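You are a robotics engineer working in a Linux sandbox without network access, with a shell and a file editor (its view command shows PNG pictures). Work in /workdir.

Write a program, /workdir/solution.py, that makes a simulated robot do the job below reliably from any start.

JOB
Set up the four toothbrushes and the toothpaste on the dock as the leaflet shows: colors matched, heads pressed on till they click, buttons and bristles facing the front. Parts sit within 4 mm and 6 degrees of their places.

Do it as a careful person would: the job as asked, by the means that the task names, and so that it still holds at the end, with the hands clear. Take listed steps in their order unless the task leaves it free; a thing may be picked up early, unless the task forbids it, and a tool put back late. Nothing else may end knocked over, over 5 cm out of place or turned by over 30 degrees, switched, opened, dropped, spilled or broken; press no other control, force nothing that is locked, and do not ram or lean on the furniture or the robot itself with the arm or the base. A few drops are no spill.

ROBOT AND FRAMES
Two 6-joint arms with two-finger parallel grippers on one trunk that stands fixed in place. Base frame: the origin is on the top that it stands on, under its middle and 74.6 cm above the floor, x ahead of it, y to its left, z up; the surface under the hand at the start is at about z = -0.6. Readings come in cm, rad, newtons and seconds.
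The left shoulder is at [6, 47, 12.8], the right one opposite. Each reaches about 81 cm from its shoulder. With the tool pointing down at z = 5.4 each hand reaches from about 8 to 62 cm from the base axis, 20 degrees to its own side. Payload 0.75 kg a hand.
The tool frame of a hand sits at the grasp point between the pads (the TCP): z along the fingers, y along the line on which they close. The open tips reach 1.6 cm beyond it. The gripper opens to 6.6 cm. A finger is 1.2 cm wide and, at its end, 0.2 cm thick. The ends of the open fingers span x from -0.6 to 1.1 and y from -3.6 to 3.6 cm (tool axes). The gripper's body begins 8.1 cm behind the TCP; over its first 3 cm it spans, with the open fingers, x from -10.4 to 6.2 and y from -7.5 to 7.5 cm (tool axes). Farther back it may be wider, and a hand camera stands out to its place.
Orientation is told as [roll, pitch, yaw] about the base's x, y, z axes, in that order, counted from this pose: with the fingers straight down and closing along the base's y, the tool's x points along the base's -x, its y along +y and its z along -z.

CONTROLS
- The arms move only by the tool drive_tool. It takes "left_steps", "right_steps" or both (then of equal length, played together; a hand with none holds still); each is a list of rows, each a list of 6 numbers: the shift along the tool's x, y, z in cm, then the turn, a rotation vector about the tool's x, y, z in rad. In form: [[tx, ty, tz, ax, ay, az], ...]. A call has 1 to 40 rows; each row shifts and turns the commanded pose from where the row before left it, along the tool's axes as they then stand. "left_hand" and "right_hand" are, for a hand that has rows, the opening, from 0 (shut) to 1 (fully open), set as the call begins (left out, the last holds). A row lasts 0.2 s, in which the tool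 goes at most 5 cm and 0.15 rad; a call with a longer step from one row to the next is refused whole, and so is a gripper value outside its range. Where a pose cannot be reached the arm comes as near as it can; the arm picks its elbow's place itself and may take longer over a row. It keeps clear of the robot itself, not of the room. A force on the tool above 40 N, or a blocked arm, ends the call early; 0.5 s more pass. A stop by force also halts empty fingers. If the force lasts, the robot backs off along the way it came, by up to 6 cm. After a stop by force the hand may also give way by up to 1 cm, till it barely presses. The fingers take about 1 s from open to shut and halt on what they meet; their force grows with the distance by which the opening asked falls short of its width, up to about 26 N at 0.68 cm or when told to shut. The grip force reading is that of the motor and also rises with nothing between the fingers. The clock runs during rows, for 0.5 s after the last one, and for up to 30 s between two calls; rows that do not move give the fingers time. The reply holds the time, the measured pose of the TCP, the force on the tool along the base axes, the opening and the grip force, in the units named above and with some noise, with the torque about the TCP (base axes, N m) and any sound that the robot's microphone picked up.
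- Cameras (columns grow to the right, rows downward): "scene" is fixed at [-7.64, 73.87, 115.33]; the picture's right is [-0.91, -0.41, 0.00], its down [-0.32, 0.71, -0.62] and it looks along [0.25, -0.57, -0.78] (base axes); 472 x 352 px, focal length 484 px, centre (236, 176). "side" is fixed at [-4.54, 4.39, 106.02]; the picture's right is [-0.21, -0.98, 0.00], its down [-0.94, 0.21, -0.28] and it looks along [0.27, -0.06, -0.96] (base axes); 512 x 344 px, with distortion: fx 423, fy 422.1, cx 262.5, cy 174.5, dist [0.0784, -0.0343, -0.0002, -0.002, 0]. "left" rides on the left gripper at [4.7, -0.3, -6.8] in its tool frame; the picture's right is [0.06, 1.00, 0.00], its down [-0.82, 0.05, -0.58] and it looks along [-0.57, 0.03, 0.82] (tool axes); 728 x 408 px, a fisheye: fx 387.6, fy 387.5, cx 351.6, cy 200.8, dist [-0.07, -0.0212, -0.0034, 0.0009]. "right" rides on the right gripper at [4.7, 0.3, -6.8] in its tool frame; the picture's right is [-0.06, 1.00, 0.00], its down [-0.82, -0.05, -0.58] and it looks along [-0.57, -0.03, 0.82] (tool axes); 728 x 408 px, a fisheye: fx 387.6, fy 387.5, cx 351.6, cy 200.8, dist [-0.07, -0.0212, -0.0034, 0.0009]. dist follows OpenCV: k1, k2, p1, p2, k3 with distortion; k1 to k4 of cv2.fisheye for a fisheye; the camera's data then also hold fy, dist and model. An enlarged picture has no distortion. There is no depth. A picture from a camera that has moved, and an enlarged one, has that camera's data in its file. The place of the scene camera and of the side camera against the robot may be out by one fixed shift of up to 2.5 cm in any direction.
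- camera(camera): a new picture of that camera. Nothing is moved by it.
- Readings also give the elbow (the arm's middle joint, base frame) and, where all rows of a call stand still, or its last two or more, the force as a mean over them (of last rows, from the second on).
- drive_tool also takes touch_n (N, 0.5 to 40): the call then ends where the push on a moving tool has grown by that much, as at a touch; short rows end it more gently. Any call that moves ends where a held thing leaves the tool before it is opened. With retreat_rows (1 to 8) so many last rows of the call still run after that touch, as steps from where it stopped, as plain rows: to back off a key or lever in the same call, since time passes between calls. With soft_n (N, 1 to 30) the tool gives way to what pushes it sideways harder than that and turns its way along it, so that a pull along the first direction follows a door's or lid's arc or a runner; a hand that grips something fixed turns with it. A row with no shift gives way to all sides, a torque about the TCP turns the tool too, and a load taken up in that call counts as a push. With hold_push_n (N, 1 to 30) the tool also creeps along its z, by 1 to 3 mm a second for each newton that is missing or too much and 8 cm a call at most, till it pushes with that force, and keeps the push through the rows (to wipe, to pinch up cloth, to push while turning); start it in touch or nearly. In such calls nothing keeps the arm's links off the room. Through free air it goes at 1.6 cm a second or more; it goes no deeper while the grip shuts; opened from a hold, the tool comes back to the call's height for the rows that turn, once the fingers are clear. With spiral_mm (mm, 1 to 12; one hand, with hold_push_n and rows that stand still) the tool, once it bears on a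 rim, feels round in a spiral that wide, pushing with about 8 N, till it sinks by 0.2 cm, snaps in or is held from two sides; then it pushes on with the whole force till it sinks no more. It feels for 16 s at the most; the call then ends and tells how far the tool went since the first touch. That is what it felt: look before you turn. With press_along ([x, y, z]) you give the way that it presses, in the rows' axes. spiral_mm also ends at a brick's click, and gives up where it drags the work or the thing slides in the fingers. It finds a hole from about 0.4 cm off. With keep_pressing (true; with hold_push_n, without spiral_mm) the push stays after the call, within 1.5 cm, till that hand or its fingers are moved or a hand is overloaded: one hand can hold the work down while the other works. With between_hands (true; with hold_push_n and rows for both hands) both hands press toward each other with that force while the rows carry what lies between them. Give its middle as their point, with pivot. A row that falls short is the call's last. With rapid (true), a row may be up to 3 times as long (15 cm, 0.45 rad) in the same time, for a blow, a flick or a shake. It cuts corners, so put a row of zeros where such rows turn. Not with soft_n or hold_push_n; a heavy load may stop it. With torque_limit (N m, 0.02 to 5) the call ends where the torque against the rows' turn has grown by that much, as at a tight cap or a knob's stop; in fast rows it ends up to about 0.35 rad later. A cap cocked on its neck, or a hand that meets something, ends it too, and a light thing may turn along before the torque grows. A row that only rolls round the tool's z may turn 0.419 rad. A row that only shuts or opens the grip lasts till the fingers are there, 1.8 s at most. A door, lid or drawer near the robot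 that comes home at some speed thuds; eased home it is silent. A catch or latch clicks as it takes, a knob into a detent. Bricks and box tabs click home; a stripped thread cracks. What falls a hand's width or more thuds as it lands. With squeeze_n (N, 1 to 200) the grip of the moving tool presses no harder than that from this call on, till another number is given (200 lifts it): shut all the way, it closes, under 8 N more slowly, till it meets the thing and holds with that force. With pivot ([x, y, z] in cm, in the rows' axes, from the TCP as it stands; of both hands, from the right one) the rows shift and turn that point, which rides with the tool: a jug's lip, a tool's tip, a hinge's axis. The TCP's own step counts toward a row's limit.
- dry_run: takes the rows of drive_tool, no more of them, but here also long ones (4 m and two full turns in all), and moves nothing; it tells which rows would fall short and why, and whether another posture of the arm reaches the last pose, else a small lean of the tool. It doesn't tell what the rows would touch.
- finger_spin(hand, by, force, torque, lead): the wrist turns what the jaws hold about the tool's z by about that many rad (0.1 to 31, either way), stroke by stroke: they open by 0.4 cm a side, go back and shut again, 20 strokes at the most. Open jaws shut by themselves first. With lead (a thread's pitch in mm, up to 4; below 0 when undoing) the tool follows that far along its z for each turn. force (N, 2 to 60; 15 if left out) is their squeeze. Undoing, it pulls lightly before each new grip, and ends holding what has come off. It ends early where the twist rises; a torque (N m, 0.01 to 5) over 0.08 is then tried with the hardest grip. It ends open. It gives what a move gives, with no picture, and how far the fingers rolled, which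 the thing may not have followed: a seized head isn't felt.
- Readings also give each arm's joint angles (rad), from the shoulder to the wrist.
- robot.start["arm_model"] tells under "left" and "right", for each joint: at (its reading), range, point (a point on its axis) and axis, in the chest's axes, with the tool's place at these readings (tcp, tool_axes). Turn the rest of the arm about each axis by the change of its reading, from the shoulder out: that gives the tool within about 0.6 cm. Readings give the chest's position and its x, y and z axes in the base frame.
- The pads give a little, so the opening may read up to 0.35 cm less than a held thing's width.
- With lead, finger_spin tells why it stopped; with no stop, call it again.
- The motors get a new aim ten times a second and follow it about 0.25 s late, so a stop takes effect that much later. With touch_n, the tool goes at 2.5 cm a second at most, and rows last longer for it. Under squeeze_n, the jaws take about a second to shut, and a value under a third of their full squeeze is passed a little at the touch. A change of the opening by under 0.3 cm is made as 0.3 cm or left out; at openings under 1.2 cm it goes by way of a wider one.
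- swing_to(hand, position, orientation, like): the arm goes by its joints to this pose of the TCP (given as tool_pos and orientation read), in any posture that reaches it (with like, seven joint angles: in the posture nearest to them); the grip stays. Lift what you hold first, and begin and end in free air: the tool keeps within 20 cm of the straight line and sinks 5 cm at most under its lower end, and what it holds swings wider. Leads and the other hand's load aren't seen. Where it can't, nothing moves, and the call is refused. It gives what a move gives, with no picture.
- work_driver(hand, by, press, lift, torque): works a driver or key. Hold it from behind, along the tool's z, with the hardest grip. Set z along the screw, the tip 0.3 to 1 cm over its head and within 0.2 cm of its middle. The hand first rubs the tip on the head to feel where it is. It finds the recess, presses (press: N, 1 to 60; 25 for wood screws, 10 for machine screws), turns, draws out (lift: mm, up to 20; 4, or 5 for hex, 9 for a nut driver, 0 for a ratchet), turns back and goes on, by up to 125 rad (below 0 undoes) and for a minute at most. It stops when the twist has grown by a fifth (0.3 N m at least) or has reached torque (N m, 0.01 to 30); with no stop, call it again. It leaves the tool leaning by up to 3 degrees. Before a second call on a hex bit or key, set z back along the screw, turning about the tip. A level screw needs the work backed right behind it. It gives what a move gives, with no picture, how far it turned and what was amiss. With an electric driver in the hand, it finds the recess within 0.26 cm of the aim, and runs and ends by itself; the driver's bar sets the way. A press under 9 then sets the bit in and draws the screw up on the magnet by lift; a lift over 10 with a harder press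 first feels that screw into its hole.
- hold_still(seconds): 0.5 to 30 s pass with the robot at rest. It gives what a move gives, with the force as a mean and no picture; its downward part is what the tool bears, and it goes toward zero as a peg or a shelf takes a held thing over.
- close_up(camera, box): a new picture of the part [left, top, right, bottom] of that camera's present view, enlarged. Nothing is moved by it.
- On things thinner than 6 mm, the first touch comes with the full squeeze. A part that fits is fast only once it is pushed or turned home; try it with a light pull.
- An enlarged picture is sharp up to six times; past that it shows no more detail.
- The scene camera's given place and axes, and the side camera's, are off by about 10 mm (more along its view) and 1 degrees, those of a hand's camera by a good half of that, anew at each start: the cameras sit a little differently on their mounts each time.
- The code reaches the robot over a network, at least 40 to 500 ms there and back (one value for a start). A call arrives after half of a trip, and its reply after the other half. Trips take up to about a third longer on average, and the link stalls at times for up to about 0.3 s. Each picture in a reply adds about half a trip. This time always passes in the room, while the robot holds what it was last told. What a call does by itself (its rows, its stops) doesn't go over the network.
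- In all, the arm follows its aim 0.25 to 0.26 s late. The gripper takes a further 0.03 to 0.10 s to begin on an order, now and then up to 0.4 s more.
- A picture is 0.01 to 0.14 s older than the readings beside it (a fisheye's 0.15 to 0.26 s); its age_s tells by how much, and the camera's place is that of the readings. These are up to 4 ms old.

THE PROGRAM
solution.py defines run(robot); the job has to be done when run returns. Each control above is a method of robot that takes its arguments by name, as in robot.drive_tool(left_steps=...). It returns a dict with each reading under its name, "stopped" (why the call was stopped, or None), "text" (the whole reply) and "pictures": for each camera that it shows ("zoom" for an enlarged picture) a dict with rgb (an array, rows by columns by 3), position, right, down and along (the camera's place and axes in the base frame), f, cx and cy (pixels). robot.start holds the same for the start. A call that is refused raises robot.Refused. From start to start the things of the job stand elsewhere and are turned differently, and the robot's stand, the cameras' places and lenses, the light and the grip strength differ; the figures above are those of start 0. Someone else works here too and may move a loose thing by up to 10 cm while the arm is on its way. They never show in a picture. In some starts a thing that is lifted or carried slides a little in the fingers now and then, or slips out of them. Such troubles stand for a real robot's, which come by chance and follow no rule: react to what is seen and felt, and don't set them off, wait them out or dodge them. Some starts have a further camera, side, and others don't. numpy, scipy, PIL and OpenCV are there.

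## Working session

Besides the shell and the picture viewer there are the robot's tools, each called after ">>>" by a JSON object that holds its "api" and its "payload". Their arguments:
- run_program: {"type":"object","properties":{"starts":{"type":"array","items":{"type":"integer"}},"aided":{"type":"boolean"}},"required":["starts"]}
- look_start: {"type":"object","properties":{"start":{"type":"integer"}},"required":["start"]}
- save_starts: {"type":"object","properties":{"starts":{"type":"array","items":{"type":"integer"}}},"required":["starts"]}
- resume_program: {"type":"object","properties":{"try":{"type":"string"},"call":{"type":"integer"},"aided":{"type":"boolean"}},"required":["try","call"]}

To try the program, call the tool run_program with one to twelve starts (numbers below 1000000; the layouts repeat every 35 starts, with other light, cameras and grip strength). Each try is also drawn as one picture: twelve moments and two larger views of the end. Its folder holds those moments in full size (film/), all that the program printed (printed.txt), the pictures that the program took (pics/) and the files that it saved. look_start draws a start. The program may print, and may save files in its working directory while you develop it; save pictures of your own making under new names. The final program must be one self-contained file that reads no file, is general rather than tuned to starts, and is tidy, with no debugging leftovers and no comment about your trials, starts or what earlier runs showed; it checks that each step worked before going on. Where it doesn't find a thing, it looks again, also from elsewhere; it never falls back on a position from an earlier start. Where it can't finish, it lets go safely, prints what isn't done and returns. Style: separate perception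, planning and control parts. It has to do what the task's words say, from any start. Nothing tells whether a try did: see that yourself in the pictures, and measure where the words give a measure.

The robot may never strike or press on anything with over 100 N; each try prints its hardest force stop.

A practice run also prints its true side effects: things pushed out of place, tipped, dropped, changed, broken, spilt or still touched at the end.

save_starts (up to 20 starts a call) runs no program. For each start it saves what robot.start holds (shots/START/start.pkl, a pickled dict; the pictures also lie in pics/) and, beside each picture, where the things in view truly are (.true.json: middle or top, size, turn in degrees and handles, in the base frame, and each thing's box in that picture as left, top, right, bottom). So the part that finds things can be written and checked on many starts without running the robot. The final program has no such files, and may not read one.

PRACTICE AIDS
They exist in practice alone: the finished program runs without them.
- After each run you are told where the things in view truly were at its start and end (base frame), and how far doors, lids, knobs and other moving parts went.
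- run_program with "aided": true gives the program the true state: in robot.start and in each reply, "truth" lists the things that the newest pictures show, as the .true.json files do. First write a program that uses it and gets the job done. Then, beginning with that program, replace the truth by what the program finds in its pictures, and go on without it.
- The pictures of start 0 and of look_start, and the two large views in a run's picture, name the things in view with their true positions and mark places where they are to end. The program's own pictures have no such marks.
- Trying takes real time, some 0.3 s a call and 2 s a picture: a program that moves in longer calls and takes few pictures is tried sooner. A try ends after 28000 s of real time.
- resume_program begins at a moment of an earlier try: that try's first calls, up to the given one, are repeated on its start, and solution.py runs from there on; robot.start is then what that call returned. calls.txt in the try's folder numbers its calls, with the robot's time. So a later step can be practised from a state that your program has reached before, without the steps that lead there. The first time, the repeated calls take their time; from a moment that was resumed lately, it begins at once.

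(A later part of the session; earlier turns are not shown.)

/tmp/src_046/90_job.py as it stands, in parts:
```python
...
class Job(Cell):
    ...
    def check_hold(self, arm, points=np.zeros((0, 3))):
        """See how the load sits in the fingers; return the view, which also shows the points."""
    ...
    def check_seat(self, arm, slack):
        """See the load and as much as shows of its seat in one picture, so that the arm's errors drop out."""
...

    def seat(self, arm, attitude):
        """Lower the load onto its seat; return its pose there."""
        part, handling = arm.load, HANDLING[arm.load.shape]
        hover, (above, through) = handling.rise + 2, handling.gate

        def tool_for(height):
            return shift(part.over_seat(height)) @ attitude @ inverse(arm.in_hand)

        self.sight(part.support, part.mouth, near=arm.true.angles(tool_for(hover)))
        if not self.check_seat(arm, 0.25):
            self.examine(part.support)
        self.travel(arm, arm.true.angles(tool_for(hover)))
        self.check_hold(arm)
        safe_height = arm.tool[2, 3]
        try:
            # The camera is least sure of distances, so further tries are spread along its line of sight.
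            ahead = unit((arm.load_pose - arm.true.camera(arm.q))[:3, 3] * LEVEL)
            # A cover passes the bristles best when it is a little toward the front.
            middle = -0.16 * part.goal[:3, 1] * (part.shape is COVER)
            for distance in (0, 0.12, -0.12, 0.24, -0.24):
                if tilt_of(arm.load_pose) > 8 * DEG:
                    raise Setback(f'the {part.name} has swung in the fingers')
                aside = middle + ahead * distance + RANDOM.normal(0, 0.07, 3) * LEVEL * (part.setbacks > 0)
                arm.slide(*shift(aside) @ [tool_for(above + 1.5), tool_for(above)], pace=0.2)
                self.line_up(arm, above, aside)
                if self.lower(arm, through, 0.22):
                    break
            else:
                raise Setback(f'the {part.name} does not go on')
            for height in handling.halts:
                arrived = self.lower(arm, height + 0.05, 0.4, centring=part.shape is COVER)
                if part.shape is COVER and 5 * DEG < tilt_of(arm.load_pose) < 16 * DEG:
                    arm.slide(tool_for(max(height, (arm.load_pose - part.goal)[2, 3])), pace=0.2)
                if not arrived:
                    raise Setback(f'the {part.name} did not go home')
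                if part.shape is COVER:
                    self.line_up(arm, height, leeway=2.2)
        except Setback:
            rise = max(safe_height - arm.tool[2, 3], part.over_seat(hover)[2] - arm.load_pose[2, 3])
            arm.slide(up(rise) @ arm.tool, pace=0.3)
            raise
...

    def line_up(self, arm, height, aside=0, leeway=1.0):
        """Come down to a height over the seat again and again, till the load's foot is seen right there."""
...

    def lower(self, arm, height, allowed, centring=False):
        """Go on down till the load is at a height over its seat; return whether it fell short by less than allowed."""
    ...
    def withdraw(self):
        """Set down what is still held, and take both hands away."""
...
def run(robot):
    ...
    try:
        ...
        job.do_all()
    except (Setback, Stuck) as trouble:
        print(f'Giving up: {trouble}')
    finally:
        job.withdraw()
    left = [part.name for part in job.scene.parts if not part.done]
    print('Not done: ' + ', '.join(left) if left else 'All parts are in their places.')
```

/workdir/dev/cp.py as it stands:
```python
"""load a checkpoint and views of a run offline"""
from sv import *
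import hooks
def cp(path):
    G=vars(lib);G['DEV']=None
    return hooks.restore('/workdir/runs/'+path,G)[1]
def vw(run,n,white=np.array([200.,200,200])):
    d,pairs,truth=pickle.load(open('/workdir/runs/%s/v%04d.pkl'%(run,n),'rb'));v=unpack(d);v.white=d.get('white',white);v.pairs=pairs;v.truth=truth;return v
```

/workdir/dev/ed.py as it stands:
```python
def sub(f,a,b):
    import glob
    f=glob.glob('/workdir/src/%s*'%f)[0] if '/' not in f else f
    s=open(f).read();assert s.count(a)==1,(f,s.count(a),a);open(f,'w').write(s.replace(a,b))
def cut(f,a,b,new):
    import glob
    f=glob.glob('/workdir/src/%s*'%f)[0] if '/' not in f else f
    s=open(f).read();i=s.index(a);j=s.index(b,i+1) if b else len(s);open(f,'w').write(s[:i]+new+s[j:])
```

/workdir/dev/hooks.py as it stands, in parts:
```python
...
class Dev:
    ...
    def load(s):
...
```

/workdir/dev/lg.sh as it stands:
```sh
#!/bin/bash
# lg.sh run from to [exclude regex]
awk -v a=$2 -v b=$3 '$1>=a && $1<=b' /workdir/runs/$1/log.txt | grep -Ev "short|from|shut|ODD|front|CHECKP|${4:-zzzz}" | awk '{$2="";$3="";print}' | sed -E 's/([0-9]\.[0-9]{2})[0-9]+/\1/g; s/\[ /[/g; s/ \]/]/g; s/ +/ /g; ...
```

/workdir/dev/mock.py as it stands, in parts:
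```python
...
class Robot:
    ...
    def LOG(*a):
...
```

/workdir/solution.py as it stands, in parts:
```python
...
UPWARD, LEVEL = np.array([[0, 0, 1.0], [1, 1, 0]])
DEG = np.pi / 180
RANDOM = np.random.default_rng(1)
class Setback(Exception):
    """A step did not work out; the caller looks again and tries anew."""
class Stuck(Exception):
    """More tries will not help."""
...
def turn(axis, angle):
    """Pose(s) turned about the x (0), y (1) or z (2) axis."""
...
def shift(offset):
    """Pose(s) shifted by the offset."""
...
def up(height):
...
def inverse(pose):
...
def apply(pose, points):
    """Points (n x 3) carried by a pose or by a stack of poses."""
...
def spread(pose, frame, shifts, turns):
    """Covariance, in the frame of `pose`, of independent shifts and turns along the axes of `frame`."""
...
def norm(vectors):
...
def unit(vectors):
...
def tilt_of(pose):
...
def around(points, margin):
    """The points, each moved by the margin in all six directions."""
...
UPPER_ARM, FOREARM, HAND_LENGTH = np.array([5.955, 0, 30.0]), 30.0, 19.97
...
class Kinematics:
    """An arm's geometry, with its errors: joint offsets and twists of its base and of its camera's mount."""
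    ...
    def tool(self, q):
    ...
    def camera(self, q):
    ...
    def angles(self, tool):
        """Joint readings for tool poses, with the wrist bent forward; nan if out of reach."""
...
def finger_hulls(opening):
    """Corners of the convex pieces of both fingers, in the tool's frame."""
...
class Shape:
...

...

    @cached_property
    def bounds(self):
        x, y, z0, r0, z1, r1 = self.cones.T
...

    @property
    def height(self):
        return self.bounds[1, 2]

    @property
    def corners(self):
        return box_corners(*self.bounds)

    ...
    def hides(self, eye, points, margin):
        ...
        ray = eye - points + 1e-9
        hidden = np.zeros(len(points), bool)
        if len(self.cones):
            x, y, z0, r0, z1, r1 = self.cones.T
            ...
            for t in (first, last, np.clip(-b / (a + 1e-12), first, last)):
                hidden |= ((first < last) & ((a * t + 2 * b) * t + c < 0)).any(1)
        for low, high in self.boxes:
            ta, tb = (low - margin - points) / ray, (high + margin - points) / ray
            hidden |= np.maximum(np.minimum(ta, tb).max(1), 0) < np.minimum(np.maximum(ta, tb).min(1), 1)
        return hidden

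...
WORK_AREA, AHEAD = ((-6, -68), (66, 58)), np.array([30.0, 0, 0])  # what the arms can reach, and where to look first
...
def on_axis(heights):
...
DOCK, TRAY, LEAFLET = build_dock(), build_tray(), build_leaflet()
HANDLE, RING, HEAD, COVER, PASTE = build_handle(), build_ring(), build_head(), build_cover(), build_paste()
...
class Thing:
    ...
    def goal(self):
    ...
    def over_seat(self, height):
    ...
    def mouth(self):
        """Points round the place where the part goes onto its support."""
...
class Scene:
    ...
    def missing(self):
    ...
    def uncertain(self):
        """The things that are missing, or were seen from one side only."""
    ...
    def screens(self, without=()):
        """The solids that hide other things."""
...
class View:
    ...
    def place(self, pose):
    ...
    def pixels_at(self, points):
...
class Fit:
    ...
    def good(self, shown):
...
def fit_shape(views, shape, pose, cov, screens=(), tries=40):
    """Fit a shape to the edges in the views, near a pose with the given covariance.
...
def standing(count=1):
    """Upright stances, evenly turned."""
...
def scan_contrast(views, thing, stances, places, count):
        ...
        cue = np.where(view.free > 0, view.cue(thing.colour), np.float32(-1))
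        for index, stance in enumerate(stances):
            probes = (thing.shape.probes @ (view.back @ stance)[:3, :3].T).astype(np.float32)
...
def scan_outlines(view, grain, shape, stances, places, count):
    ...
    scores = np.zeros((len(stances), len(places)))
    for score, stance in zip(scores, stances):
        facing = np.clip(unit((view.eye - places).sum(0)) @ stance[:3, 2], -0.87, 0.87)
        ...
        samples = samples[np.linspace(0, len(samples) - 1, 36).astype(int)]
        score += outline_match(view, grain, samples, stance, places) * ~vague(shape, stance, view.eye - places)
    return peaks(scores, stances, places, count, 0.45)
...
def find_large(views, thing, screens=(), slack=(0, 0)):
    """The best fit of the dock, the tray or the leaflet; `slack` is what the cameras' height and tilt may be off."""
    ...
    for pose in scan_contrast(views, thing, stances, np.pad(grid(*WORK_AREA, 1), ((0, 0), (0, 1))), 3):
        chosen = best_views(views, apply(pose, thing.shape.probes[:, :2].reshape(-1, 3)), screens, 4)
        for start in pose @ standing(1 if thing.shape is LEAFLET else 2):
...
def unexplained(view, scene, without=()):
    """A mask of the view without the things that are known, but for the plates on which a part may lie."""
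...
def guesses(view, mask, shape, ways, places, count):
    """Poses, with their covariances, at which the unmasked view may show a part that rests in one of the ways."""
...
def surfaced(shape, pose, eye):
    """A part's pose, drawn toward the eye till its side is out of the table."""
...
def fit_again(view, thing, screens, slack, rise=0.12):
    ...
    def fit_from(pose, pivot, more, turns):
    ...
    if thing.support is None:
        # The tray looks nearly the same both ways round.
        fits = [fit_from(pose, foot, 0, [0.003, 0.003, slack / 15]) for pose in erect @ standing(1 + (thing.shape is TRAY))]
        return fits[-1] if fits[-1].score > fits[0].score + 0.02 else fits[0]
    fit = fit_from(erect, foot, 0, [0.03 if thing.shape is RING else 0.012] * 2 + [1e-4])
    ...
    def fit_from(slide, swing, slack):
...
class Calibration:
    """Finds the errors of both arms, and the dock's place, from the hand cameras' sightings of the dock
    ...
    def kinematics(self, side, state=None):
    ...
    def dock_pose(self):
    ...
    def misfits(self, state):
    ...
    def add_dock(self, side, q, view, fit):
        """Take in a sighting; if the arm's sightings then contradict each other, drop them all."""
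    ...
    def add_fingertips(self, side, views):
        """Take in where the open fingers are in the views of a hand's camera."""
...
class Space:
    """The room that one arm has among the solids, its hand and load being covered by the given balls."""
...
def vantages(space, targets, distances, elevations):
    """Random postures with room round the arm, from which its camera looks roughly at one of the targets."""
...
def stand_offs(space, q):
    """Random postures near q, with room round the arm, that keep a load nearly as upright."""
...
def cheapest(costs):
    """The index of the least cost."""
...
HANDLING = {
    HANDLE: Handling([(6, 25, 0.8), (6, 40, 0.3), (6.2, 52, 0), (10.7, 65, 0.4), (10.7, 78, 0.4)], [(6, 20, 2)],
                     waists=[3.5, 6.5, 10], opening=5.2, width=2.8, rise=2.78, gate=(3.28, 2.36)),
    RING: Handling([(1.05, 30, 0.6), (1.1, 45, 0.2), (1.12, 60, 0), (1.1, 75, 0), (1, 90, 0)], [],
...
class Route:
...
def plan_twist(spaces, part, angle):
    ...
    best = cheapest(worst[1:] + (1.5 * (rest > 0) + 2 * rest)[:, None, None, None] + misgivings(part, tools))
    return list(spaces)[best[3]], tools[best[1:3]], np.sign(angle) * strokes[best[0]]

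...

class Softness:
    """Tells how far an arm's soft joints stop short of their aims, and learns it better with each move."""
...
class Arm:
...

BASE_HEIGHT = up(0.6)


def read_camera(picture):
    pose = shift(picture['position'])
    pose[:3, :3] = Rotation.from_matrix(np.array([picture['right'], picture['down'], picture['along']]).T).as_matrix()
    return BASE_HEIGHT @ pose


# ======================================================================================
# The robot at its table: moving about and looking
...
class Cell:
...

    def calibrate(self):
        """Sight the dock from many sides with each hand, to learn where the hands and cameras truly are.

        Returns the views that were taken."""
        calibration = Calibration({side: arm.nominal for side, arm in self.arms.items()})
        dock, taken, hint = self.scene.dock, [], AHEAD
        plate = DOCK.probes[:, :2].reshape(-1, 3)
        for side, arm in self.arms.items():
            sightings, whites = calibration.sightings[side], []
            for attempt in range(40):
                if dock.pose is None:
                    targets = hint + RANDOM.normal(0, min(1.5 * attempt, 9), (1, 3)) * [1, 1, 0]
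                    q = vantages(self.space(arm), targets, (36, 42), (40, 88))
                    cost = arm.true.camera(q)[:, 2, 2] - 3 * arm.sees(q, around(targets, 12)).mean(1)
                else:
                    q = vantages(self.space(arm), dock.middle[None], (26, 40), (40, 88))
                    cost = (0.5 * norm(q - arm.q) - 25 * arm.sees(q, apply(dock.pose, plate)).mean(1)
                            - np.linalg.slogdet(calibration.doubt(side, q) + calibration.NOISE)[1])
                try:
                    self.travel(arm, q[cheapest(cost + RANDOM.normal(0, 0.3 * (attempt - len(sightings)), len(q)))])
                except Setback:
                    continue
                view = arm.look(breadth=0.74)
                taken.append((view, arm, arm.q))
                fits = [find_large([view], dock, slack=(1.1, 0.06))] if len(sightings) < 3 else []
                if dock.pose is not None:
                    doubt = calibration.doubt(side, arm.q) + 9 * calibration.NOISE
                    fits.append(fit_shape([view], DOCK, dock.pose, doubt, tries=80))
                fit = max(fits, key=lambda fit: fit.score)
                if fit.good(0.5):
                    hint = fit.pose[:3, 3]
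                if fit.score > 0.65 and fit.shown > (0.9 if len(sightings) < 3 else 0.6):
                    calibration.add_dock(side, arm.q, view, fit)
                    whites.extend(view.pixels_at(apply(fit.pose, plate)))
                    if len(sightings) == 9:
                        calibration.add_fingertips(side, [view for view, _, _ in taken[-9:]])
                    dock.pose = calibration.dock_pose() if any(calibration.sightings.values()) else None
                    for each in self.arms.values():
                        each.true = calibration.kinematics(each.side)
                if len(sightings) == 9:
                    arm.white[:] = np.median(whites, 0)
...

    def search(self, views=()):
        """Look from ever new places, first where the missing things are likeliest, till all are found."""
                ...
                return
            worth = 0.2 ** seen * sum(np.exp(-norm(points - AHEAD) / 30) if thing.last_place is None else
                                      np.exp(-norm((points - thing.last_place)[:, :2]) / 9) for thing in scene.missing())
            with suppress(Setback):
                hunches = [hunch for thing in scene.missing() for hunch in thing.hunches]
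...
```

```bash
cd /workdir && bash dev/lg.sh 046_start48 940 975 "zzz" | tail -32; echo ...; bash dev/lg.sh 046_start48 1024 1175 "hold|over|seat .0 .0|refit"
```

```text
940 guess cover 75 .67 .67 .9 clear [20.99 -39.74 1.66]
943 confirm clear cover .66 1.0 [.05 .15 -.07] | T [.41 -.08 -.4] tilt 90
945 refit clear cover .62 .85 [-.07 .05 -.11] tilt 88.9 | T [.49 -.13 -.25] tilt 90
947 ends [.73 .75] -.14
949 ends [1.52 1.55] .42
951 ends [2.23 2.28] -.77
951 PICK clear cover 12.46 right 5 pitch 68.93 [19.71 -39.37 2.05] [.34 -.10 2.55 .14 1.00 .32]
954 refit clear cover .81 .93 [.47 -.04 -.26] tilt 87.8 | T [.02 -.08 -.23] tilt 90
956 at [.37 -.13 -.24 .00 .00 .00] [5.7, 2.7, -6.3]
959 hold .82 .69 2.43 [-.54 .07 .74 -.00 -.37 -.00] | T [-.37 -.15 .59] tilt 68
959 PUT clear cover True 100.0 hold 6.41 41.21 [1.43 .09 1.74 -.61 .53 .75]
961 hold .73 .69 2.43 [-.02 . .03 .00 .00 -.00] | T [-.46 -.98 .] tilt 9
961 seat .83 1.0 [.08 .01 -.02] tilt .3 eye [-6.21 -17.89 16.45]
963 hold .66 .69 2.43 [-.05 -.01 .02 -. .02 .00] | T [-.52 -.99 -.09] tilt 1
965 hold .66 .72 2.43 [-.04 -.00 .04 .00 . -.] | T [-.57 -1.04 -.12] tilt 1
965 seat .0 .0 [. . .] tilt .3 eye [-5.56 -8.51 15.92]
965 over [-.00 -.10 .01] [-.02 -.13 -.]
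967 hold .63 .73 2.43 [-.07 -.00 .10 .00 -.00 -.00] | T [-.63 -1.19 -.09] tilt 1
967 seat .0 .0 [. . .] tilt .3 eye [-5.58 -8.57 15.80]
967 over [-.1 -.17 .13] [-.02 -.13 -.]
969 hold .71 .71 2.43 [.01 .00 -.00 -.00 -.01 .] | T [-.56 -1.18 -.08] tilt 0
969 seat .0 .0 [. . .] tilt .3 eye [-5.68 -8.72 15.92]
969 over [.05 -.08 .05] [-.02 -.13 -.]
971 hold .71 .71 2.43 [-.00 -.00 .00 . .00 .00] | T [-.56 -1.14 -.1] tilt 0
971 seat .0 .0 [. . .] tilt .3 eye [-5.68 -8.76 15.94]
971 over [.05 -.05 .03] [-.02 -.13 -.]
973 hold .69 .71 2.43 [.00 .00 -.01 . .00 -.00] | T [-.62 -1.19 -.13] tilt 1
973 down 6.95 [-.04 -.10 7.40] tilt 1.3 [1.8, 12.2, 5.6]
975 hold .70 .71 2.43 [-.00 -.00 .01 . -.00 .] | T [-.62 -1.15 -.12] tilt 2
975 down 6.95 [-.03 -.08 7.39] tilt 2.0 [2.0, 10.5, 6.7]
...
1026 seat .77 1.0 [-.02 .01 -.01] tilt .4 eye [-17.60 -16.51 17.73]
1030 seat .0 .0 [. . .] tilt .4 eye [-5.59 -8.58 15.93]
1032 seat .0 .0 [. . .] tilt .4 eye [-5.61 -8.67 15.90]
1034 down 6.95 [-.10 .04 7.51] tilt .6 [.8, 11.1, 5.9]
1036 down 6.95 [-.04 .01 7.53] tilt 1.3 [1.5, 10.3, 7.4]
1038 seat .0 .0 [. . .] tilt .4 eye [-5.6 -8.67 15.84]
1040 down 6.95 [.07 .21 7.56] tilt .9 [-.3, 5.8, 9.2]
1042 down 6.95 [.14 .31 7.54] tilt 1.6 [.4, 7.5, 12.5]
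1044 seat .0 .0 [. . .] tilt .4 eye [-5.79 -8.92 15.93]
1046 down 6.95 [-.24 -.26 7.50] tilt .8 [2.3, 12.0, 5.4]
1048 down 6.95 [-.16 -.18 7.51] tilt 1.4 [1.7, 10.0, 8.7]
1050 seat .0 .0 [. . .] tilt .4 eye [-5.51 -8.47 15.78]
1052 seat .0 .0 [. . .] tilt .4 eye [-5.56 -8.37 15.93]
1054 seat .0 .0 [. . .] tilt .4 eye [-5.58 -8.45 15.71]
1056 down 6.95 [-.00 .34 7.53] tilt .2 [1.4, 9.9, 8.8]
1058 down 6.95 [.05 .39 7.52] tilt .4 [.9, 8.3, 10.4]
1060 seat .0 .0 [. . .] tilt .4 eye [-5.90 -8.98 16.01]
1062 seat .0 .0 [. . .] tilt .4 eye [-5.92 -9.04 15.84]
1064 seat .0 .0 [. . .] tilt .4 eye [-5.93 -8.98 16.05]
1066 seat .0 .0 [. . .] tilt .4 eye [-5.93 -9.01 15.90]
1068 seat .0 .0 [. . .] tilt .4 eye [-5.88 -9.02 15.95]
1070 down 6.95 [-.34 -.24 7.33] tilt .9 [1.4, 11.7, 5.5]
1072 down 6.95 [-.33 -.18 7.33] tilt 1.4 [1.5, 10.6, 7.6]
1075 seat .73 1.0 [-.08 -.00 .02] tilt .5 eye [-20.98 -18.19 17.14]
1079 seat .0 .0 [. . .] tilt .5 eye [-5.74 -8.68 15.87]
1081 seat .0 .0 [. . .] tilt .5 eye [-5.77 -8.70 15.95]
1083 seat .0 .0 [. . .] tilt .5 eye [-5.79 -8.77 16.04]
1085 seat .0 .0 [. . .] tilt .5 eye [-5.68 -8.78 16.12]
1087 down 6.95 [-.06 -.01 7.49] tilt .9 [.7, 10.8, 7.5]
1089 down 6.95 [-.06 -.02 7.51] tilt 1.3 [.4, 9.3, 8.4]
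1091 seat .0 .0 [. . .] tilt .5 eye [-5.56 -8.66 15.87]
1093 down 6.95 [.1 .25 7.50] tilt .8 [.4, 6.3, 9.1]
1095 down 6.95 [.17 .40 7.48] tilt 1.8 [.8, 6.6, 12.8]
1097 seat .0 .0 [. . .] tilt .5 eye [-5.78 -8.98 16.08]
1099 seat .0 .0 [. . .] tilt .5 eye [-5.78 -8.94 16.17]
1101 seat .0 .0 [. . .] tilt .5 eye [-5.72 -9.07 15.89]
1103 seat .0 .0 [. . .] tilt .5 eye [-5.64 -9.07 16.09]
1105 down 6.95 [-.05 -.31 7.46] tilt .8 [1.7, 10.7, 6.8]
1107 down 6.95 [-.00 -.24 7.43] tilt 1.7 [1.1, 10.7, 7.9]
1109 seat .0 .0 [. . .] tilt .5 eye [-5.40 -8.56 15.97]
1111 seat .0 .0 [. . .] tilt .5 eye [-5.33 -8.62 15.90]
1113 seat .0 .0 [. . .] tilt .5 eye [-5.33 -8.51 16.00]
1115 seat .0 .0 [. . .] tilt .5 eye [-5.37 -8.56 15.96]
1117 down 6.95 [.23 .32 7.49] tilt .3 [1.7, 10.0, 8.6]
1119 down 6.95 [.28 .56 7.45] tilt 3.3 [1.4, 7.6, 10.9]
1121 seat .0 .0 [. . .] tilt .5 eye [-5.90 -8.84 16.14]
1123 seat .0 .0 [. . .] tilt .5 eye [-5.65 -8.92 16.21]
1125 seat .0 .0 [. . .] tilt .5 eye [-5.65 -8.93 16.42]
1127 down 6.95 [-.05 -.14 7.41] tilt 1.1 [1.2, 9.6, 9.5]
1129 down 6.95 [.06 -.04 7.37] tilt 1.7 [.4, 5.4, 8.3]
1146 at [.16 -.10 -.01 -.00 -.00 -.00] [-2.1, 16.4, -.1]
1151 seat .76 1.0 [.00 .01 .07] tilt .6 eye [-8.33 4.36 22.37]
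1155 seat .69 .71 [. .03 .02] tilt .5 eye [-2.64 6.07 21.83]
1157 seat .68 .80 [-.01 .01 .04] tilt .6 eye [-2.67 6.21 21.77]
1159 down 6.95 [-.14 .05 7.04] tilt .8 [4.7, -16.7, 8.1]
1161 down 2.75 [-.12 .05 2.68] tilt .7 [6.5, -15.5, 5.0]
1162 seat .73 1.0 [.02 .01 -.05] tilt .6 eye [-2.71 6.22 16.32]
1164 seat .72 1.0 [.07 .13 -.00] tilt .7 eye [-2.76 6.34 16.42]
1166 seat .72 1.0 [-.00 .06 .00] tilt .9 eye [-2.81 6.35 16.34]
1168 down 1.15 [-.02 .04 1.13] tilt 1.9 [5.2, -15.1, 5.8]
1169 seat .72 1.0 [.05 .05 -.03] tilt .9 eye [-2.75 6.39 14.80]
1174 seat .74 1.0 [-.02 -.17 -.07] tilt .9 eye [-8.75 -15.70 12.91]
```

```bash
cd /workdir && bash dev/lg.sh 046_start48 1129 1151 "zzz"; ls runs/046_start48 | grep -E "v09(4[79]|5[19]|6[15]|73).*jpg"; python3 dev/mont.py view/a.png 3 0.6 runs/046_start48/v0947_ends.jpg runs/046_start48/v0949_ends.jpg runs/046_start48/v0951_ends.jpg runs/046_start48/v0959_hold.jpg runs/046_start48/v0961_hold.jpg runs/046_start48/v0973_hold.jpg
```

```text
1129 hold .66 .74 2.43 [-.09 -.01 .07 .00 -.00 .00] | T [-.63 -1.19 -.11] tilt 8
1129 down 6.95 [.06 -.04 7.37] tilt 1.7 [.4, 5.4, 8.3]
1130 SETBACK the clear cover does not go on
1130 PUT clear cover False -177.89 hold 6.58 43.16 [.99 .23 2.07 .95 1.02 -2.14]
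1132 hold .78 .80 2.43 [-.17 -.07 .17 .03 .00 -.00] | T [.88 -1.02 -.13] tilt 6
1137 refit clear cover .72 1.0 [-.51 .23 -.08] tilt .7 | T [.99 -1.15 .08] tilt 0
1140 refit clear cover .68 1.0 [.76 -.75 .00] tilt .4 | T [.17 -.34 .08] tilt 0
1140 PICK clear cover .35 left 1 pitch 80.15 [13.26 -8.72 7.15] [-1.41 .70 1.07 -.03 1.25 .33]
1144 refit clear cover .62 1.0 [.17 -.49 -.13] tilt .4 | T [.04 .13 .21] tilt 0
1146 at [.16 -.10 -.01 -.00 -.00 -.00] [-2.1, 16.4, -.1]
1149 hold .67 .77 2.43 [.11 .00 -.01 .00 -.01 -.] | T [.07 .11 .23] tilt 1
1149 PUT clear cover True -150.0 hold 6.52 80.15 [-1.24 .21 1.36 .04 1.42 -.00]
1151 hold .59 .76 2.43 [.00 .00 .00 -.00 .00 .00] | T [-.05 .09 .28] tilt 9
1151 seat .76 1.0 [.00 .01 .07] tilt .6 eye [-8.33 4.36 22.37]
v0947_ends.jpg
v0949_ends.jpg
v0951_ends.jpg
v0959_hold.jpg
v0961_hold.jpg
v0965_hold.jpg
v0973_hold.jpg
```

View /workdir/view/a.png

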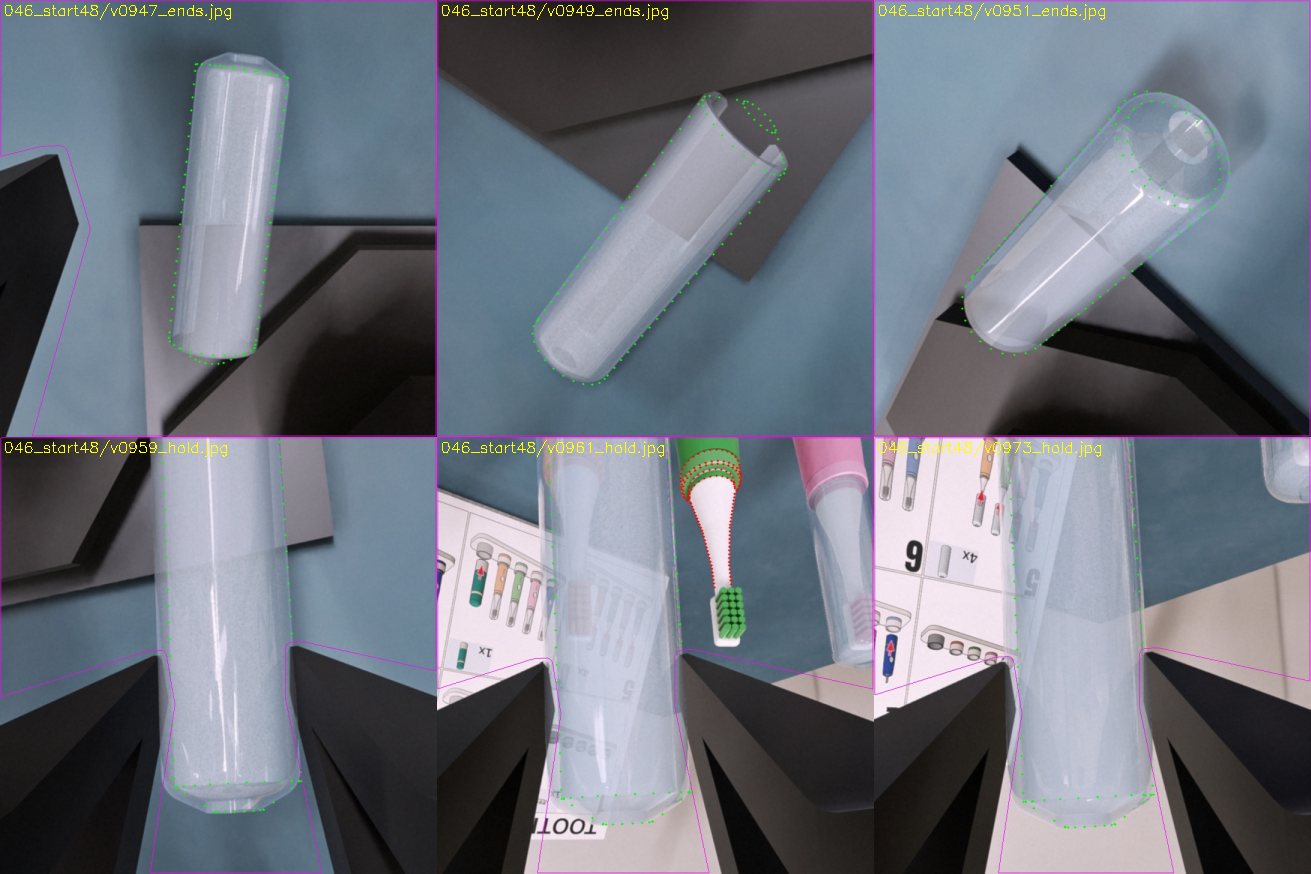

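```bash
cd /workdir && PYTHONPATH=dev python3 - <<'E'
from ed import sub,cut
cut('90',"    def seat(self, arm, attitude):","    def line_up(",'''    def seat(self, arm, attitude):
        """Lower the load onto its seat; return its pose there."""
        part, handling = arm.load, HANDLING[arm.load.shape]
        hover = handling.rise + 2

        def tool_for(height):
            return shift(part.over_seat(height)) @ attitude @ inverse(arm.in_hand)

        self.sight(part.support, part.mouth, near=arm.true.angles(tool_for(hover)))
        if not self.check_seat(arm, 0.25):
            self.examine(part.support)
        self.travel(arm, arm.true.angles(tool_for(hover)))
        self.check_hold(arm)
        safe_height = arm.tool[2, 3]
        try:
            self.pass_gate(arm, tool_for)
            self.slide_home(arm, tool_for)
        except Setback:
            rise = max(safe_height - arm.tool[2, 3], part.over_seat(hover)[2] - arm.load_pose[2, 3])
            arm.slide(up(rise) @ arm.tool, pace=0.3)
            raise
        return shift(part.over_seat(handling.halts[-1])) @ attitude

    def pass_gate(self, arm, tool_for):
        """Bring the load past the narrowest place; `tool_for` gives the tool's pose for a height over the seat."""
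        part, (above, through) = arm.load, HANDLING[arm.load.shape].gate
        # The camera is least sure of distances, so further tries are spread along its line of sight.
        ahead = unit((arm.load_pose - arm.true.camera(arm.q))[:3, 3] * LEVEL)
        # A cover passes the bristles best when it is a little toward the front.
        middle = -0.16 * part.goal[:3, 1] * (part.shape is COVER)
        for distance in (0, 0.12, -0.12, 0.24, -0.24):
            if tilt_of(arm.load_pose) > 8 * DEG:
                raise Setback(f'the {part.name} has swung in the fingers')
            aside = middle + ahead * distance + RANDOM.normal(0, 0.07, 3) * LEVEL * (part.setbacks > 0)
            arm.slide(*shift(aside) @ [tool_for(above + 1.5), tool_for(above)], pace=0.2)
            self.line_up(arm, above, aside)
            if self.lower(arm, through, 0.22):
                return
        raise Setback(f'the {part.name} does not go on')

    def slide_home(self, arm, tool_for):
        """Bring the load on down to where it is let go; a cover is kept upright and centred on its long way."""
        part, is_cover = arm.load, arm.load.shape is COVER
        for height in HANDLING[part.shape].halts:
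            arrived = self.lower(arm, height + 0.05, 0.8 if is_cover else 0.4, centring=is_cover)
            if is_cover and 5 * DEG < tilt_of(arm.load_pose) < 16 * DEG:
                arm.slide(tool_for(max(height, (arm.load_pose - part.goal)[2, 3])), pace=0.2)
            if not arrived:
                raise Setback(f'the {part.name} did not go home')
            if is_cover:
                self.line_up(arm, height, leeway=2.2)

''')
sub('90','''    except (Setback, Stuck) as trouble:
        print(f'Giving up: {trouble}')
    finally:
        job.withdraw()
''','''    except Exception as trouble:  # whatever it is, the hands still have to let go safely
        print(f'Giving up: {trouble!r}')
    job.withdraw()
''')
sub('10','''        hidden = np.zeros(len(points), bool)
        if len(self.cones):''','''        behind = np.zeros(len(points), bool)
        if len(self.cones):''')
sub('10',"hidden |= ((first","behind |= ((first")
sub('10',"hidden |= np.maximum","behind |= np.maximum")
sub('10',"        return hidden","        return behind")
E
sed -n '/def seat/,/def line_up/p' src/90_job.py | tail -8; python3 dev/build.py final; python3 dev/lint.py; awk 'length>120{print FILENAME": "FNR": "length": "$0}' solution.py
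```

```text
            if is_cover and 5 * DEG < tilt_of(arm.load_pose) < 16 * DEG:
                arm.slide(tool_for(max(height, (arm.load_pose - part.goal)[2, 3])), pace=0.2)
            if not arrived:
                raise Setback(f'the {part.name} did not go home')
            if is_cover:
                self.line_up(arm, height, leeway=2.2)

    def line_up(self, arm, height, aside=0, leeway=1.0):
unused top ['run']
unused attrs set()
unused methods []
unused in scan_outlines {'score'}
long funcs [('path', 31), ('calibrate', 46), ('search', 31)]
2319 lines; longest 131 over 120: 23
[]
solution.py: 987: 124:         return fit_shape([view], thing.shape, pose, spread(pose, shift(pivot), [slack, slack, rise + more], turns), screens)
solution.py: 990: 123:         return fit_from(surfaced(thing.shape, thing.pose, view.eye), thing.middle, 0.08 * (thing.shape is not COVER), 0.05)
solution.py: 995: 124:         fits = [fit_from(pose, foot, 0, [0.003, 0.003, slack / 15]) for pose in erect @ standing(1 + (thing.shape is TRAY))]
solution.py: 1008: 124:         return fit_shape([view], shape, pose, spread(pose, pinch, [slack, 0.05, slack], [0.02, 0.3 * slack, 0.02]), screens)
solution.py: 1197: 121:         away = RANDOM.normal([0, 0, 1], 0.1 + count / 150, (count, 3)) - RANDOM.uniform(0, 0.9, (count, 1)) * tool[:3, 2]
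solution.py: 1237: 121:     reach = UPPER_ARM[0] * np.cos(q[..., 1]) + UPPER_ARM[2] * np.sin(q[..., 1]) + FOREARM * np.sin(q[..., 1] + q[..., 2])
solution.py: 1246: 122:                   @ turn(0, np.pi / 2 + RANDOM.uniform(*elevations, count) * DEG) @ turn(2, RANDOM.normal(0, 0.45, count))
solution.py: 1313: 126:                     waists=[1.6, 4.2, 6.6], opening=4.3, width=2.5, rise=7.6, gate=(8.1, 6.95), halts=[2.7, 1.1], squeeze=14),
solution.py: 1366: 123:         `ground` tells what is beneath points.  With `anyhow`, makeshift holds and a hand that leans sideways count too."""
solution.py: 1378: 131:         tips = apply(tools, np.vstack([hull[:4] for opening in (0, handling.opening + 0.2) for hull in finger_hulls(opening)[:2]]))
solution.py: 1387: 129:         return tools, cost + onward + (25 * skews ** 2 + 50 * lies * slant ** 2 + 15 * np.maximum(lift - 0.6, 0) ** 2)[..., None]
solution.py: 1425: 122:     worst = np.maximum.accumulate([np.roll(effort, -index * int(np.sign(angle)), 0) for index in range(len(strokes) + 1)])
solution.py: 1461: 124:     USUAL = np.array([[0, 0, 2, 0], [0, 2.7, 5.2, 1.1], [0, 2.3, 3, 0.8], [0, 10, 2.5, 0], [0, 10, 2.5, 0], [0, 0, 2.4, 0]])
solution.py: 1490: 127:         self.nominal = Kinematics(shoulder + BASE_HEIGHT[:3, 3], inverse(self.read_tool(robot.start)) @ read_camera(self.lens))
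solution.py: 1556: 126:         effort = np.max([norm(steps[:, :3]) / 3.6, norm(steps[:, 3:]) / 0.115, np.abs(np.diff(path, axis=0)).max(1) / 0.2], 0)
solution.py: 1676: 121:         return Space(arm.true, solids, arm.balls() if balls is None else balls, ABOVE_ALL * bool(self.scene.uncertain()))
solution.py: 1680: 123:         loads = [(arm.load.shape, arm.load_pose) for arm in self.arms.values() if arm.load and arm.load.shape is not COVER]
solution.py: 1774: 121:                                       np.exp(-norm((points - thing.last_place)[:, :2]) / 9) for thing in scene.missing())
solution.py: 1804: 126:         stack = [other for other in self.scene.parts if other is part or other.support is support and support.shape is HANDLE]
solution.py: 1805: 124:         doubt = spread(support.pose, shift(part.mouth.mean(0)), slack, [0.004, 0.004, slack / 15 * (support.shape is DOCK)])
solution.py: 1855: 124:                 for pose, cov in guesses(view, unexplained(view, scene), shape, ways, places, wanted + 2) if wanted else ():
solution.py: 1896: 130:             q = np.vstack([first, vantages(space, middle[None], (16, 28), (15, 85)) if near is None else stand_offs(space, near)])
solution.py: 2048: 125:         return self.fit_seat(self.check_hold(arm, around(part.mouth, 5 if part.support.shape is DOCK else 0.6)), part, slack)
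```

```bash
cd /workdir && PYTHONPATH=dev python3 - <<'E'
from ed import sub,cut
cut('80',"    def calibrate(self):","    def search(",'''    def calibrate(self):
        """Sight the dock from many sides with each hand, to learn where the hands and cameras truly are.

        Returns the views that were taken."""
        calibration = Calibration({side: arm.nominal for side, arm in self.arms.items()})
        taken = [(view, arm, q) for arm in self.arms.values() for view, q in self.circle_dock(arm, calibration)]
        for view, arm, q in taken:
            view.place(arm.true.camera(q))
        LOG('state', calibration.state, 'cost', (calibration.misfits(calibration.state) ** 2).sum() / 2)
        return [view for view, _, _ in taken]

    def circle_dock(self, arm, calibration, wanted=9):
        """Gather an arm's sightings of the dock; return the views, each with the posture in which it was taken."""
        dock, sightings = self.scene.dock, calibration.sightings[arm.side]
        taken, whites, hint = [], [], AHEAD
        for attempt in range(40):
            try:
                self.face_dock(arm, calibration, hint, attempt)
            except Setback:
                continue
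            view = arm.look(breadth=0.74)
            taken.append((view, arm.q))
            fits = [find_large([view], dock, slack=(1.1, 0.06))] if len(sightings) < 3 else []
            if dock.pose is not None:
                doubt = calibration.doubt(arm.side, arm.q) + 9 * calibration.NOISE
                fits.append(fit_shape([view], DOCK, dock.pose, doubt, tries=80))
            fit = max(fits, key=lambda fit: fit.score)
            LOG('cal', arm.side, fit.score, fit.shown)
            if fit.good(0.5):
                hint = fit.pose[:3, 3]
            if fit.score > 0.65 and fit.shown > (0.9 if len(sightings) < 3 else 0.6):
                calibration.add_dock(arm.side, arm.q, view, fit)
                whites.extend(view.pixels_at(apply(fit.pose, DOCK.inner_probes)))
                if len(sightings) == wanted:
                    calibration.add_fingertips(arm.side, [view for view, _ in taken[-wanted:]])
                dock.pose = calibration.dock_pose() if any(calibration.sightings.values()) else None
                for each in self.arms.values():
                    each.true = calibration.kinematics(each.side)
            if len(sightings) == wanted:
                arm.white[:] = np.median(whites, 0)
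                return taken
        raise Stuck('the dock was not found')

    def face_dock(self, arm, calibration, hint, attempt):
        """Go to where a look at the dock tells most; while its place is unknown, look ever wider round the hint."""
        dock, misses = self.scene.dock, attempt - len(calibration.sightings[arm.side])
        if dock.pose is None:
            targets = hint + RANDOM.normal(0, min(1.5 * attempt, 9), (1, 3)) * LEVEL
            q = vantages(self.space(arm), targets, (36, 42), (40, 88))
            cost = arm.true.camera(q)[:, 2, 2] - 3 * arm.sees(q, around(targets, 12)).mean(1)
        else:
            q = vantages(self.space(arm), dock.middle[None], (26, 40), (40, 88))
            cost = (0.5 * norm(q - arm.q) - 25 * arm.sees(q, apply(dock.pose, DOCK.inner_probes)).mean(1)
                    - np.linalg.slogdet(calibration.doubt(arm.side, q) + calibration.NOISE)[1])
        self.travel(arm, q[cheapest(cost + RANDOM.normal(0, 0.3 * misses, len(q)))])

''')
sub('10','''    @cached_property
    def hull(self):''','''    @property
    def inner_probes(self):
        return self.probes[:, :2].reshape(-1, 3)

    @cached_property
    def hull(self):''')
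sub('37',"thing.shape.probes[:, :2].reshape(-1, 3)","thing.shape.inner_probes")
sub('37','''        return fit_shape([view], thing.shape, pose, spread(pose, shift(pivot), [slack, slack, rise + more], turns), screens)
''','''        cov = spread(pose, shift(pivot), [slack, slack, rise + more], turns)
        return fit_shape([view], thing.shape, pose, cov, screens)
''')
sub('37','''        return fit_from(surfaced(thing.shape, thing.pose, view.eye), thing.middle, 0.08 * (thing.shape is not COVER), 0.05)
''','''        more = 0 if thing.shape is COVER else 0.08
        return fit_from(surfaced(thing.shape, thing.pose, view.eye), thing.middle, more, 0.05)
''')
sub('37','''        # The tray looks nearly the same both ways round.
        fits = [fit_from(pose, foot, 0, [0.003, 0.003, slack / 15]) for pose in erect @ standing(1 + (thing.shape is TRAY))]
''','''        poses = erect @ standing(2 if thing.shape is TRAY else 1)  # the tray looks nearly the same both ways round
        fits = [fit_from(pose, foot, 0, [0.003, 0.003, slack / 15]) for pose in poses]
''')
sub('37','''        return fit_shape([view], shape, pose, spread(pose, pinch, [slack, 0.05, slack], [0.02, 0.3 * slack, 0.02]), screens)
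''','''        cov = spread(pose, pinch, [slack, 0.05, slack], [0.02, 0.3 * slack, 0.02])
        return fit_shape([view], shape, pose, cov, screens)
''')
sub('50','''        away = RANDOM.normal([0, 0, 1], 0.1 + count / 150, (count, 3)) - RANDOM.uniform(0, 0.9, (count, 1)) * tool[:3, 2]
''','''        away = RANDOM.normal(UPWARD, 0.1 + count / 150, (count, 3)) - RANDOM.uniform(0, 0.9, (count, 1)) * tool[:3, 2]
''')
sub('50','''    reach = UPPER_ARM[0] * np.cos(q[..., 1]) + UPPER_ARM[2] * np.sin(q[..., 1]) + FOREARM * np.sin(q[..., 1] + q[..., 2])
''','''    shoulder, elbow = q[..., 1], q[..., 2]
    reach = UPPER_ARM[0] * np.cos(shoulder) + UPPER_ARM[2] * np.sin(shoulder) + FOREARM * np.sin(shoulder + elbow)
''')
sub('50','''                  @ turn(0, np.pi / 2 + RANDOM.uniform(*elevations, count) * DEG) @ turn(2, RANDOM.normal(0, 0.45, count))
                  @ shift(on_axis(-stretch * RANDOM.uniform(*distances, count)))
''','''                  @ turn(0, np.pi / 2 + RANDOM.uniform(*elevations, count) * DEG)
                  @ turn(2, RANDOM.normal(0, 0.45, count))
                  @ shift(on_axis(-stretch * RANDOM.uniform(*distances, count)))
''')
sub('55','''width=2.5, rise=7.6, gate=(8.1, 6.95), halts=[2.7, 1.1], squeeze=14),''','''width=2.5, rise=7.6, gate=(8.1, 6.95), halts=[2.7, 1.1],
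                    squeeze=14),''')
sub('55','''        `ground` tells what is beneath points.  With `anyhow`, makeshift holds and a hand that leans sideways count too."""''',
'''        `ground` tells what is beneath points.  With `anyhow`, makeshift holds and a slanting hand count too."""''')
sub('55','''        tips = apply(tools, np.vstack([hull[:4] for opening in (0, handling.opening + 0.2) for hull in finger_hulls(opening)[:2]]))
''','''        ends = [hull[:4] for opening in (0, handling.opening + 0.2) for hull in finger_hulls(opening)[:2]]
        tips = apply(tools, np.vstack(ends))
''')
sub('55','''        return tools, cost + onward + (25 * skews ** 2 + 50 * lies * slant ** 2 + 15 * np.maximum(lift - 0.6, 0) ** 2)[..., None]
''','''        risk = 25 * skews ** 2 + 50 * lies * slant ** 2 + 15 * np.maximum(lift - 0.6, 0) ** 2
        return tools, cost + onward + risk[..., None]
''')
sub('55','''    worst = np.maximum.accumulate([np.roll(effort, -index * int(np.sign(angle)), 0) for index in range(len(strokes) + 1)])
''','''    sense = int(np.sign(angle))
    worst = np.maximum.accumulate([np.roll(effort, -index * sense, 0) for index in range(len(strokes) + 1)])
''')
sub('55',"np.sign(angle) * strokes[best[0]]","sense * strokes[best[0]]")
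sub('70','''    USUAL = np.array([[0, 0, 2, 0], [0, 2.7, 5.2, 1.1], [0, 2.3, 3, 0.8], [0, 10, 2.5, 0], [0, 10, 2.5, 0], [0, 0, 2.4, 0]])
''','''    USUAL = np.array([[0, 0, 2, 0], [0, 2.7, 5.2, 1.1], [0, 2.3, 3, 0.8],
                      [0, 10, 2.5, 0], [0, 10, 2.5, 0], [0, 0, 2.4, 0]])
''')
sub('70','''        self.nominal = Kinematics(shoulder + BASE_HEIGHT[:3, 3], inverse(self.read_tool(robot.start)) @ read_camera(self.lens))
        self.true = self.nominal
''','''        mount = inverse(self.read_tool(robot.start)) @ read_camera(self.lens)
        self.nominal = Kinematics(shoulder + BASE_HEIGHT[:3, 3], mount)  # as the robot takes the arm to be
        self.true = self.nominal                                         # as its camera shows it to be
''')
sub('70','''        effort = np.max([norm(steps[:, :3]) / 3.6, norm(steps[:, 3:]) / 0.115, np.abs(np.diff(path, axis=0)).max(1) / 0.2], 0)
''','''        swings = np.abs(np.diff(path, axis=0)).max(1)
        effort = np.max([norm(steps[:, :3]) / 3.6, norm(steps[:, 3:]) / 0.115, swings / 0.2], 0)
''')
sub('80','''        return Space(arm.true, solids, arm.balls() if balls is None else balls, ABOVE_ALL * bool(self.scene.uncertain()))
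''','''        floor = ABOVE_ALL if self.scene.uncertain() else 0
        return Space(arm.true, solids, arm.balls() if balls is None else balls, floor)
''')
sub('80','''        loads = [(arm.load.shape, arm.load_pose) for arm in self.arms.values() if arm.load and arm.load.shape is not COVER]
        return self.scene.screens(without) + loads
''','''        loads = [(arm.load.shape, arm.load_pose) for arm in self.arms.values() if arm.load]
        return self.scene.screens(without) + [(shape, pose) for shape, pose in loads if shape is not COVER]
''')
sub('80','''            worth = 0.2 ** seen * sum(np.exp(-norm(points - AHEAD) / 30) if thing.last_place is None else
                                      np.exp(-norm((points - thing.last_place)[:, :2]) / 9) for thing in scene.missing())
''','''            worth = 0.2 ** seen * sum(thing.likelihood(points) for thing in scene.missing())
''')
sub('15','''    @property
    def lost_near_seat(self):''','''    def likelihood(self, points):
        """How likely the missing thing is at each of the points."""
        if self.last_place is None:
            return np.exp(-norm(points - AHEAD) / 30)
        return np.exp(-norm((points - self.last_place) * LEVEL) / 9)

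    @property
    def lost_near_seat(self):''')
sub('80','''        stack = [other for other in self.scene.parts if other is part or other.support is support and support.shape is HANDLE]
        doubt = spread(support.pose, shift(part.mouth.mean(0)), slack, [0.004, 0.004, slack / 15 * (support.shape is DOCK)])
''','''        on_dock = support.shape is DOCK
        stack = [part] if on_dock else [other for other in self.scene.parts if other.support is support]
        doubt = spread(support.pose, shift(part.mouth.mean(0)), slack, [0.004, 0.004, slack / 15 * on_dock])
''')
sub('80','''                for pose, cov in guesses(view, unexplained(view, scene), shape, ways, places, wanted + 2) if wanted else ():
                    self.try_guess(arm, view, shape, pose, cov)
''','''                if wanted:
                    for pose, cov in guesses(view, unexplained(view, scene), shape, ways, places, wanted + 2):
                        self.try_guess(arm, view, shape, pose, cov)
''')
sub('80','''            q = np.vstack([first, vantages(space, middle[None], (16, 28), (15, 85)) if near is None else stand_offs(space, near)])
''','''            others = vantages(space, middle[None], (16, 28), (15, 85)) if near is None else stand_offs(space, near)
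            q = np.vstack([first, others])
''')
sub('90','''        return self.fit_seat(self.check_hold(arm, around(part.mouth, 5 if part.support.shape is DOCK else 0.6)), part, slack)
''','''        view = self.check_hold(arm, around(part.mouth, 5 if part.support.shape is DOCK else 0.6))
        return self.fit_seat(view, part, slack)
''')
sub('35','''    for score, stance in zip(scores, stances):''','''    for index, stance in enumerate(stances):''')
sub('35','''        score += outline_match''','''        scores[index] = outline_match''')
# the frame helpers belong before their first use
sub('70','''

BASE_HEIGHT = up(0.6)


def read_camera(picture):
    pose = shift(picture['position'])
    pose[:3, :3] = Rotation.from_matrix(np.array([picture['right'], picture['down'], picture['along']]).T).as_matrix()
    return BASE_HEIGHT @ pose
''','')
sub('70','''class Softness:''','''BASE_HEIGHT = up(0.6)  # the base frame over the table, roughly; the calibration finds the rest


def read_camera(picture):
    pose = shift(picture['position'])
    pose[:3, :3] = Rotation.from_matrix(np.array([picture['right'], picture['down'], picture['along']]).T).as_matrix()
    return BASE_HEIGHT @ pose


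class Softness:''')
E
python3 dev/build.py final; python3 dev/lint.py; awk 'length>120{print FILENAME": "FNR": "length": "$0}' solution.py; python3 dev/mock.py '046_start48'; grep -n -B3 -A3 "^# The robot at its table" solution.py; cat -s solution.py | wc -l; python3 - <<'E'
import re
s=open('/workdir/solution.py').read()
print([m.start() for m in re.finditer(r'\n{4,}',s)])
E
```

```text
unused top ['run']
unused attrs set()
unused methods []
long funcs [('path', 31)]
2351 lines; longest 120 over 120: 0
[]
046_start48 sim 1001 cpu 31 {'PICK': 19, 'TWIST': 7, 'SETBACK': 0} {'handle': 1.0, 'ring': 0.5, 'head': 7.9, 'cover': 3.7, 'toothpaste': 3.9} []
1672-
1673-
1674-# ======================================================================================
1675:# The robot at its table: moving about and looking
1676-# ======================================================================================
1677-
1678-ABOVE_ALL = 19.0
2248
[]
```

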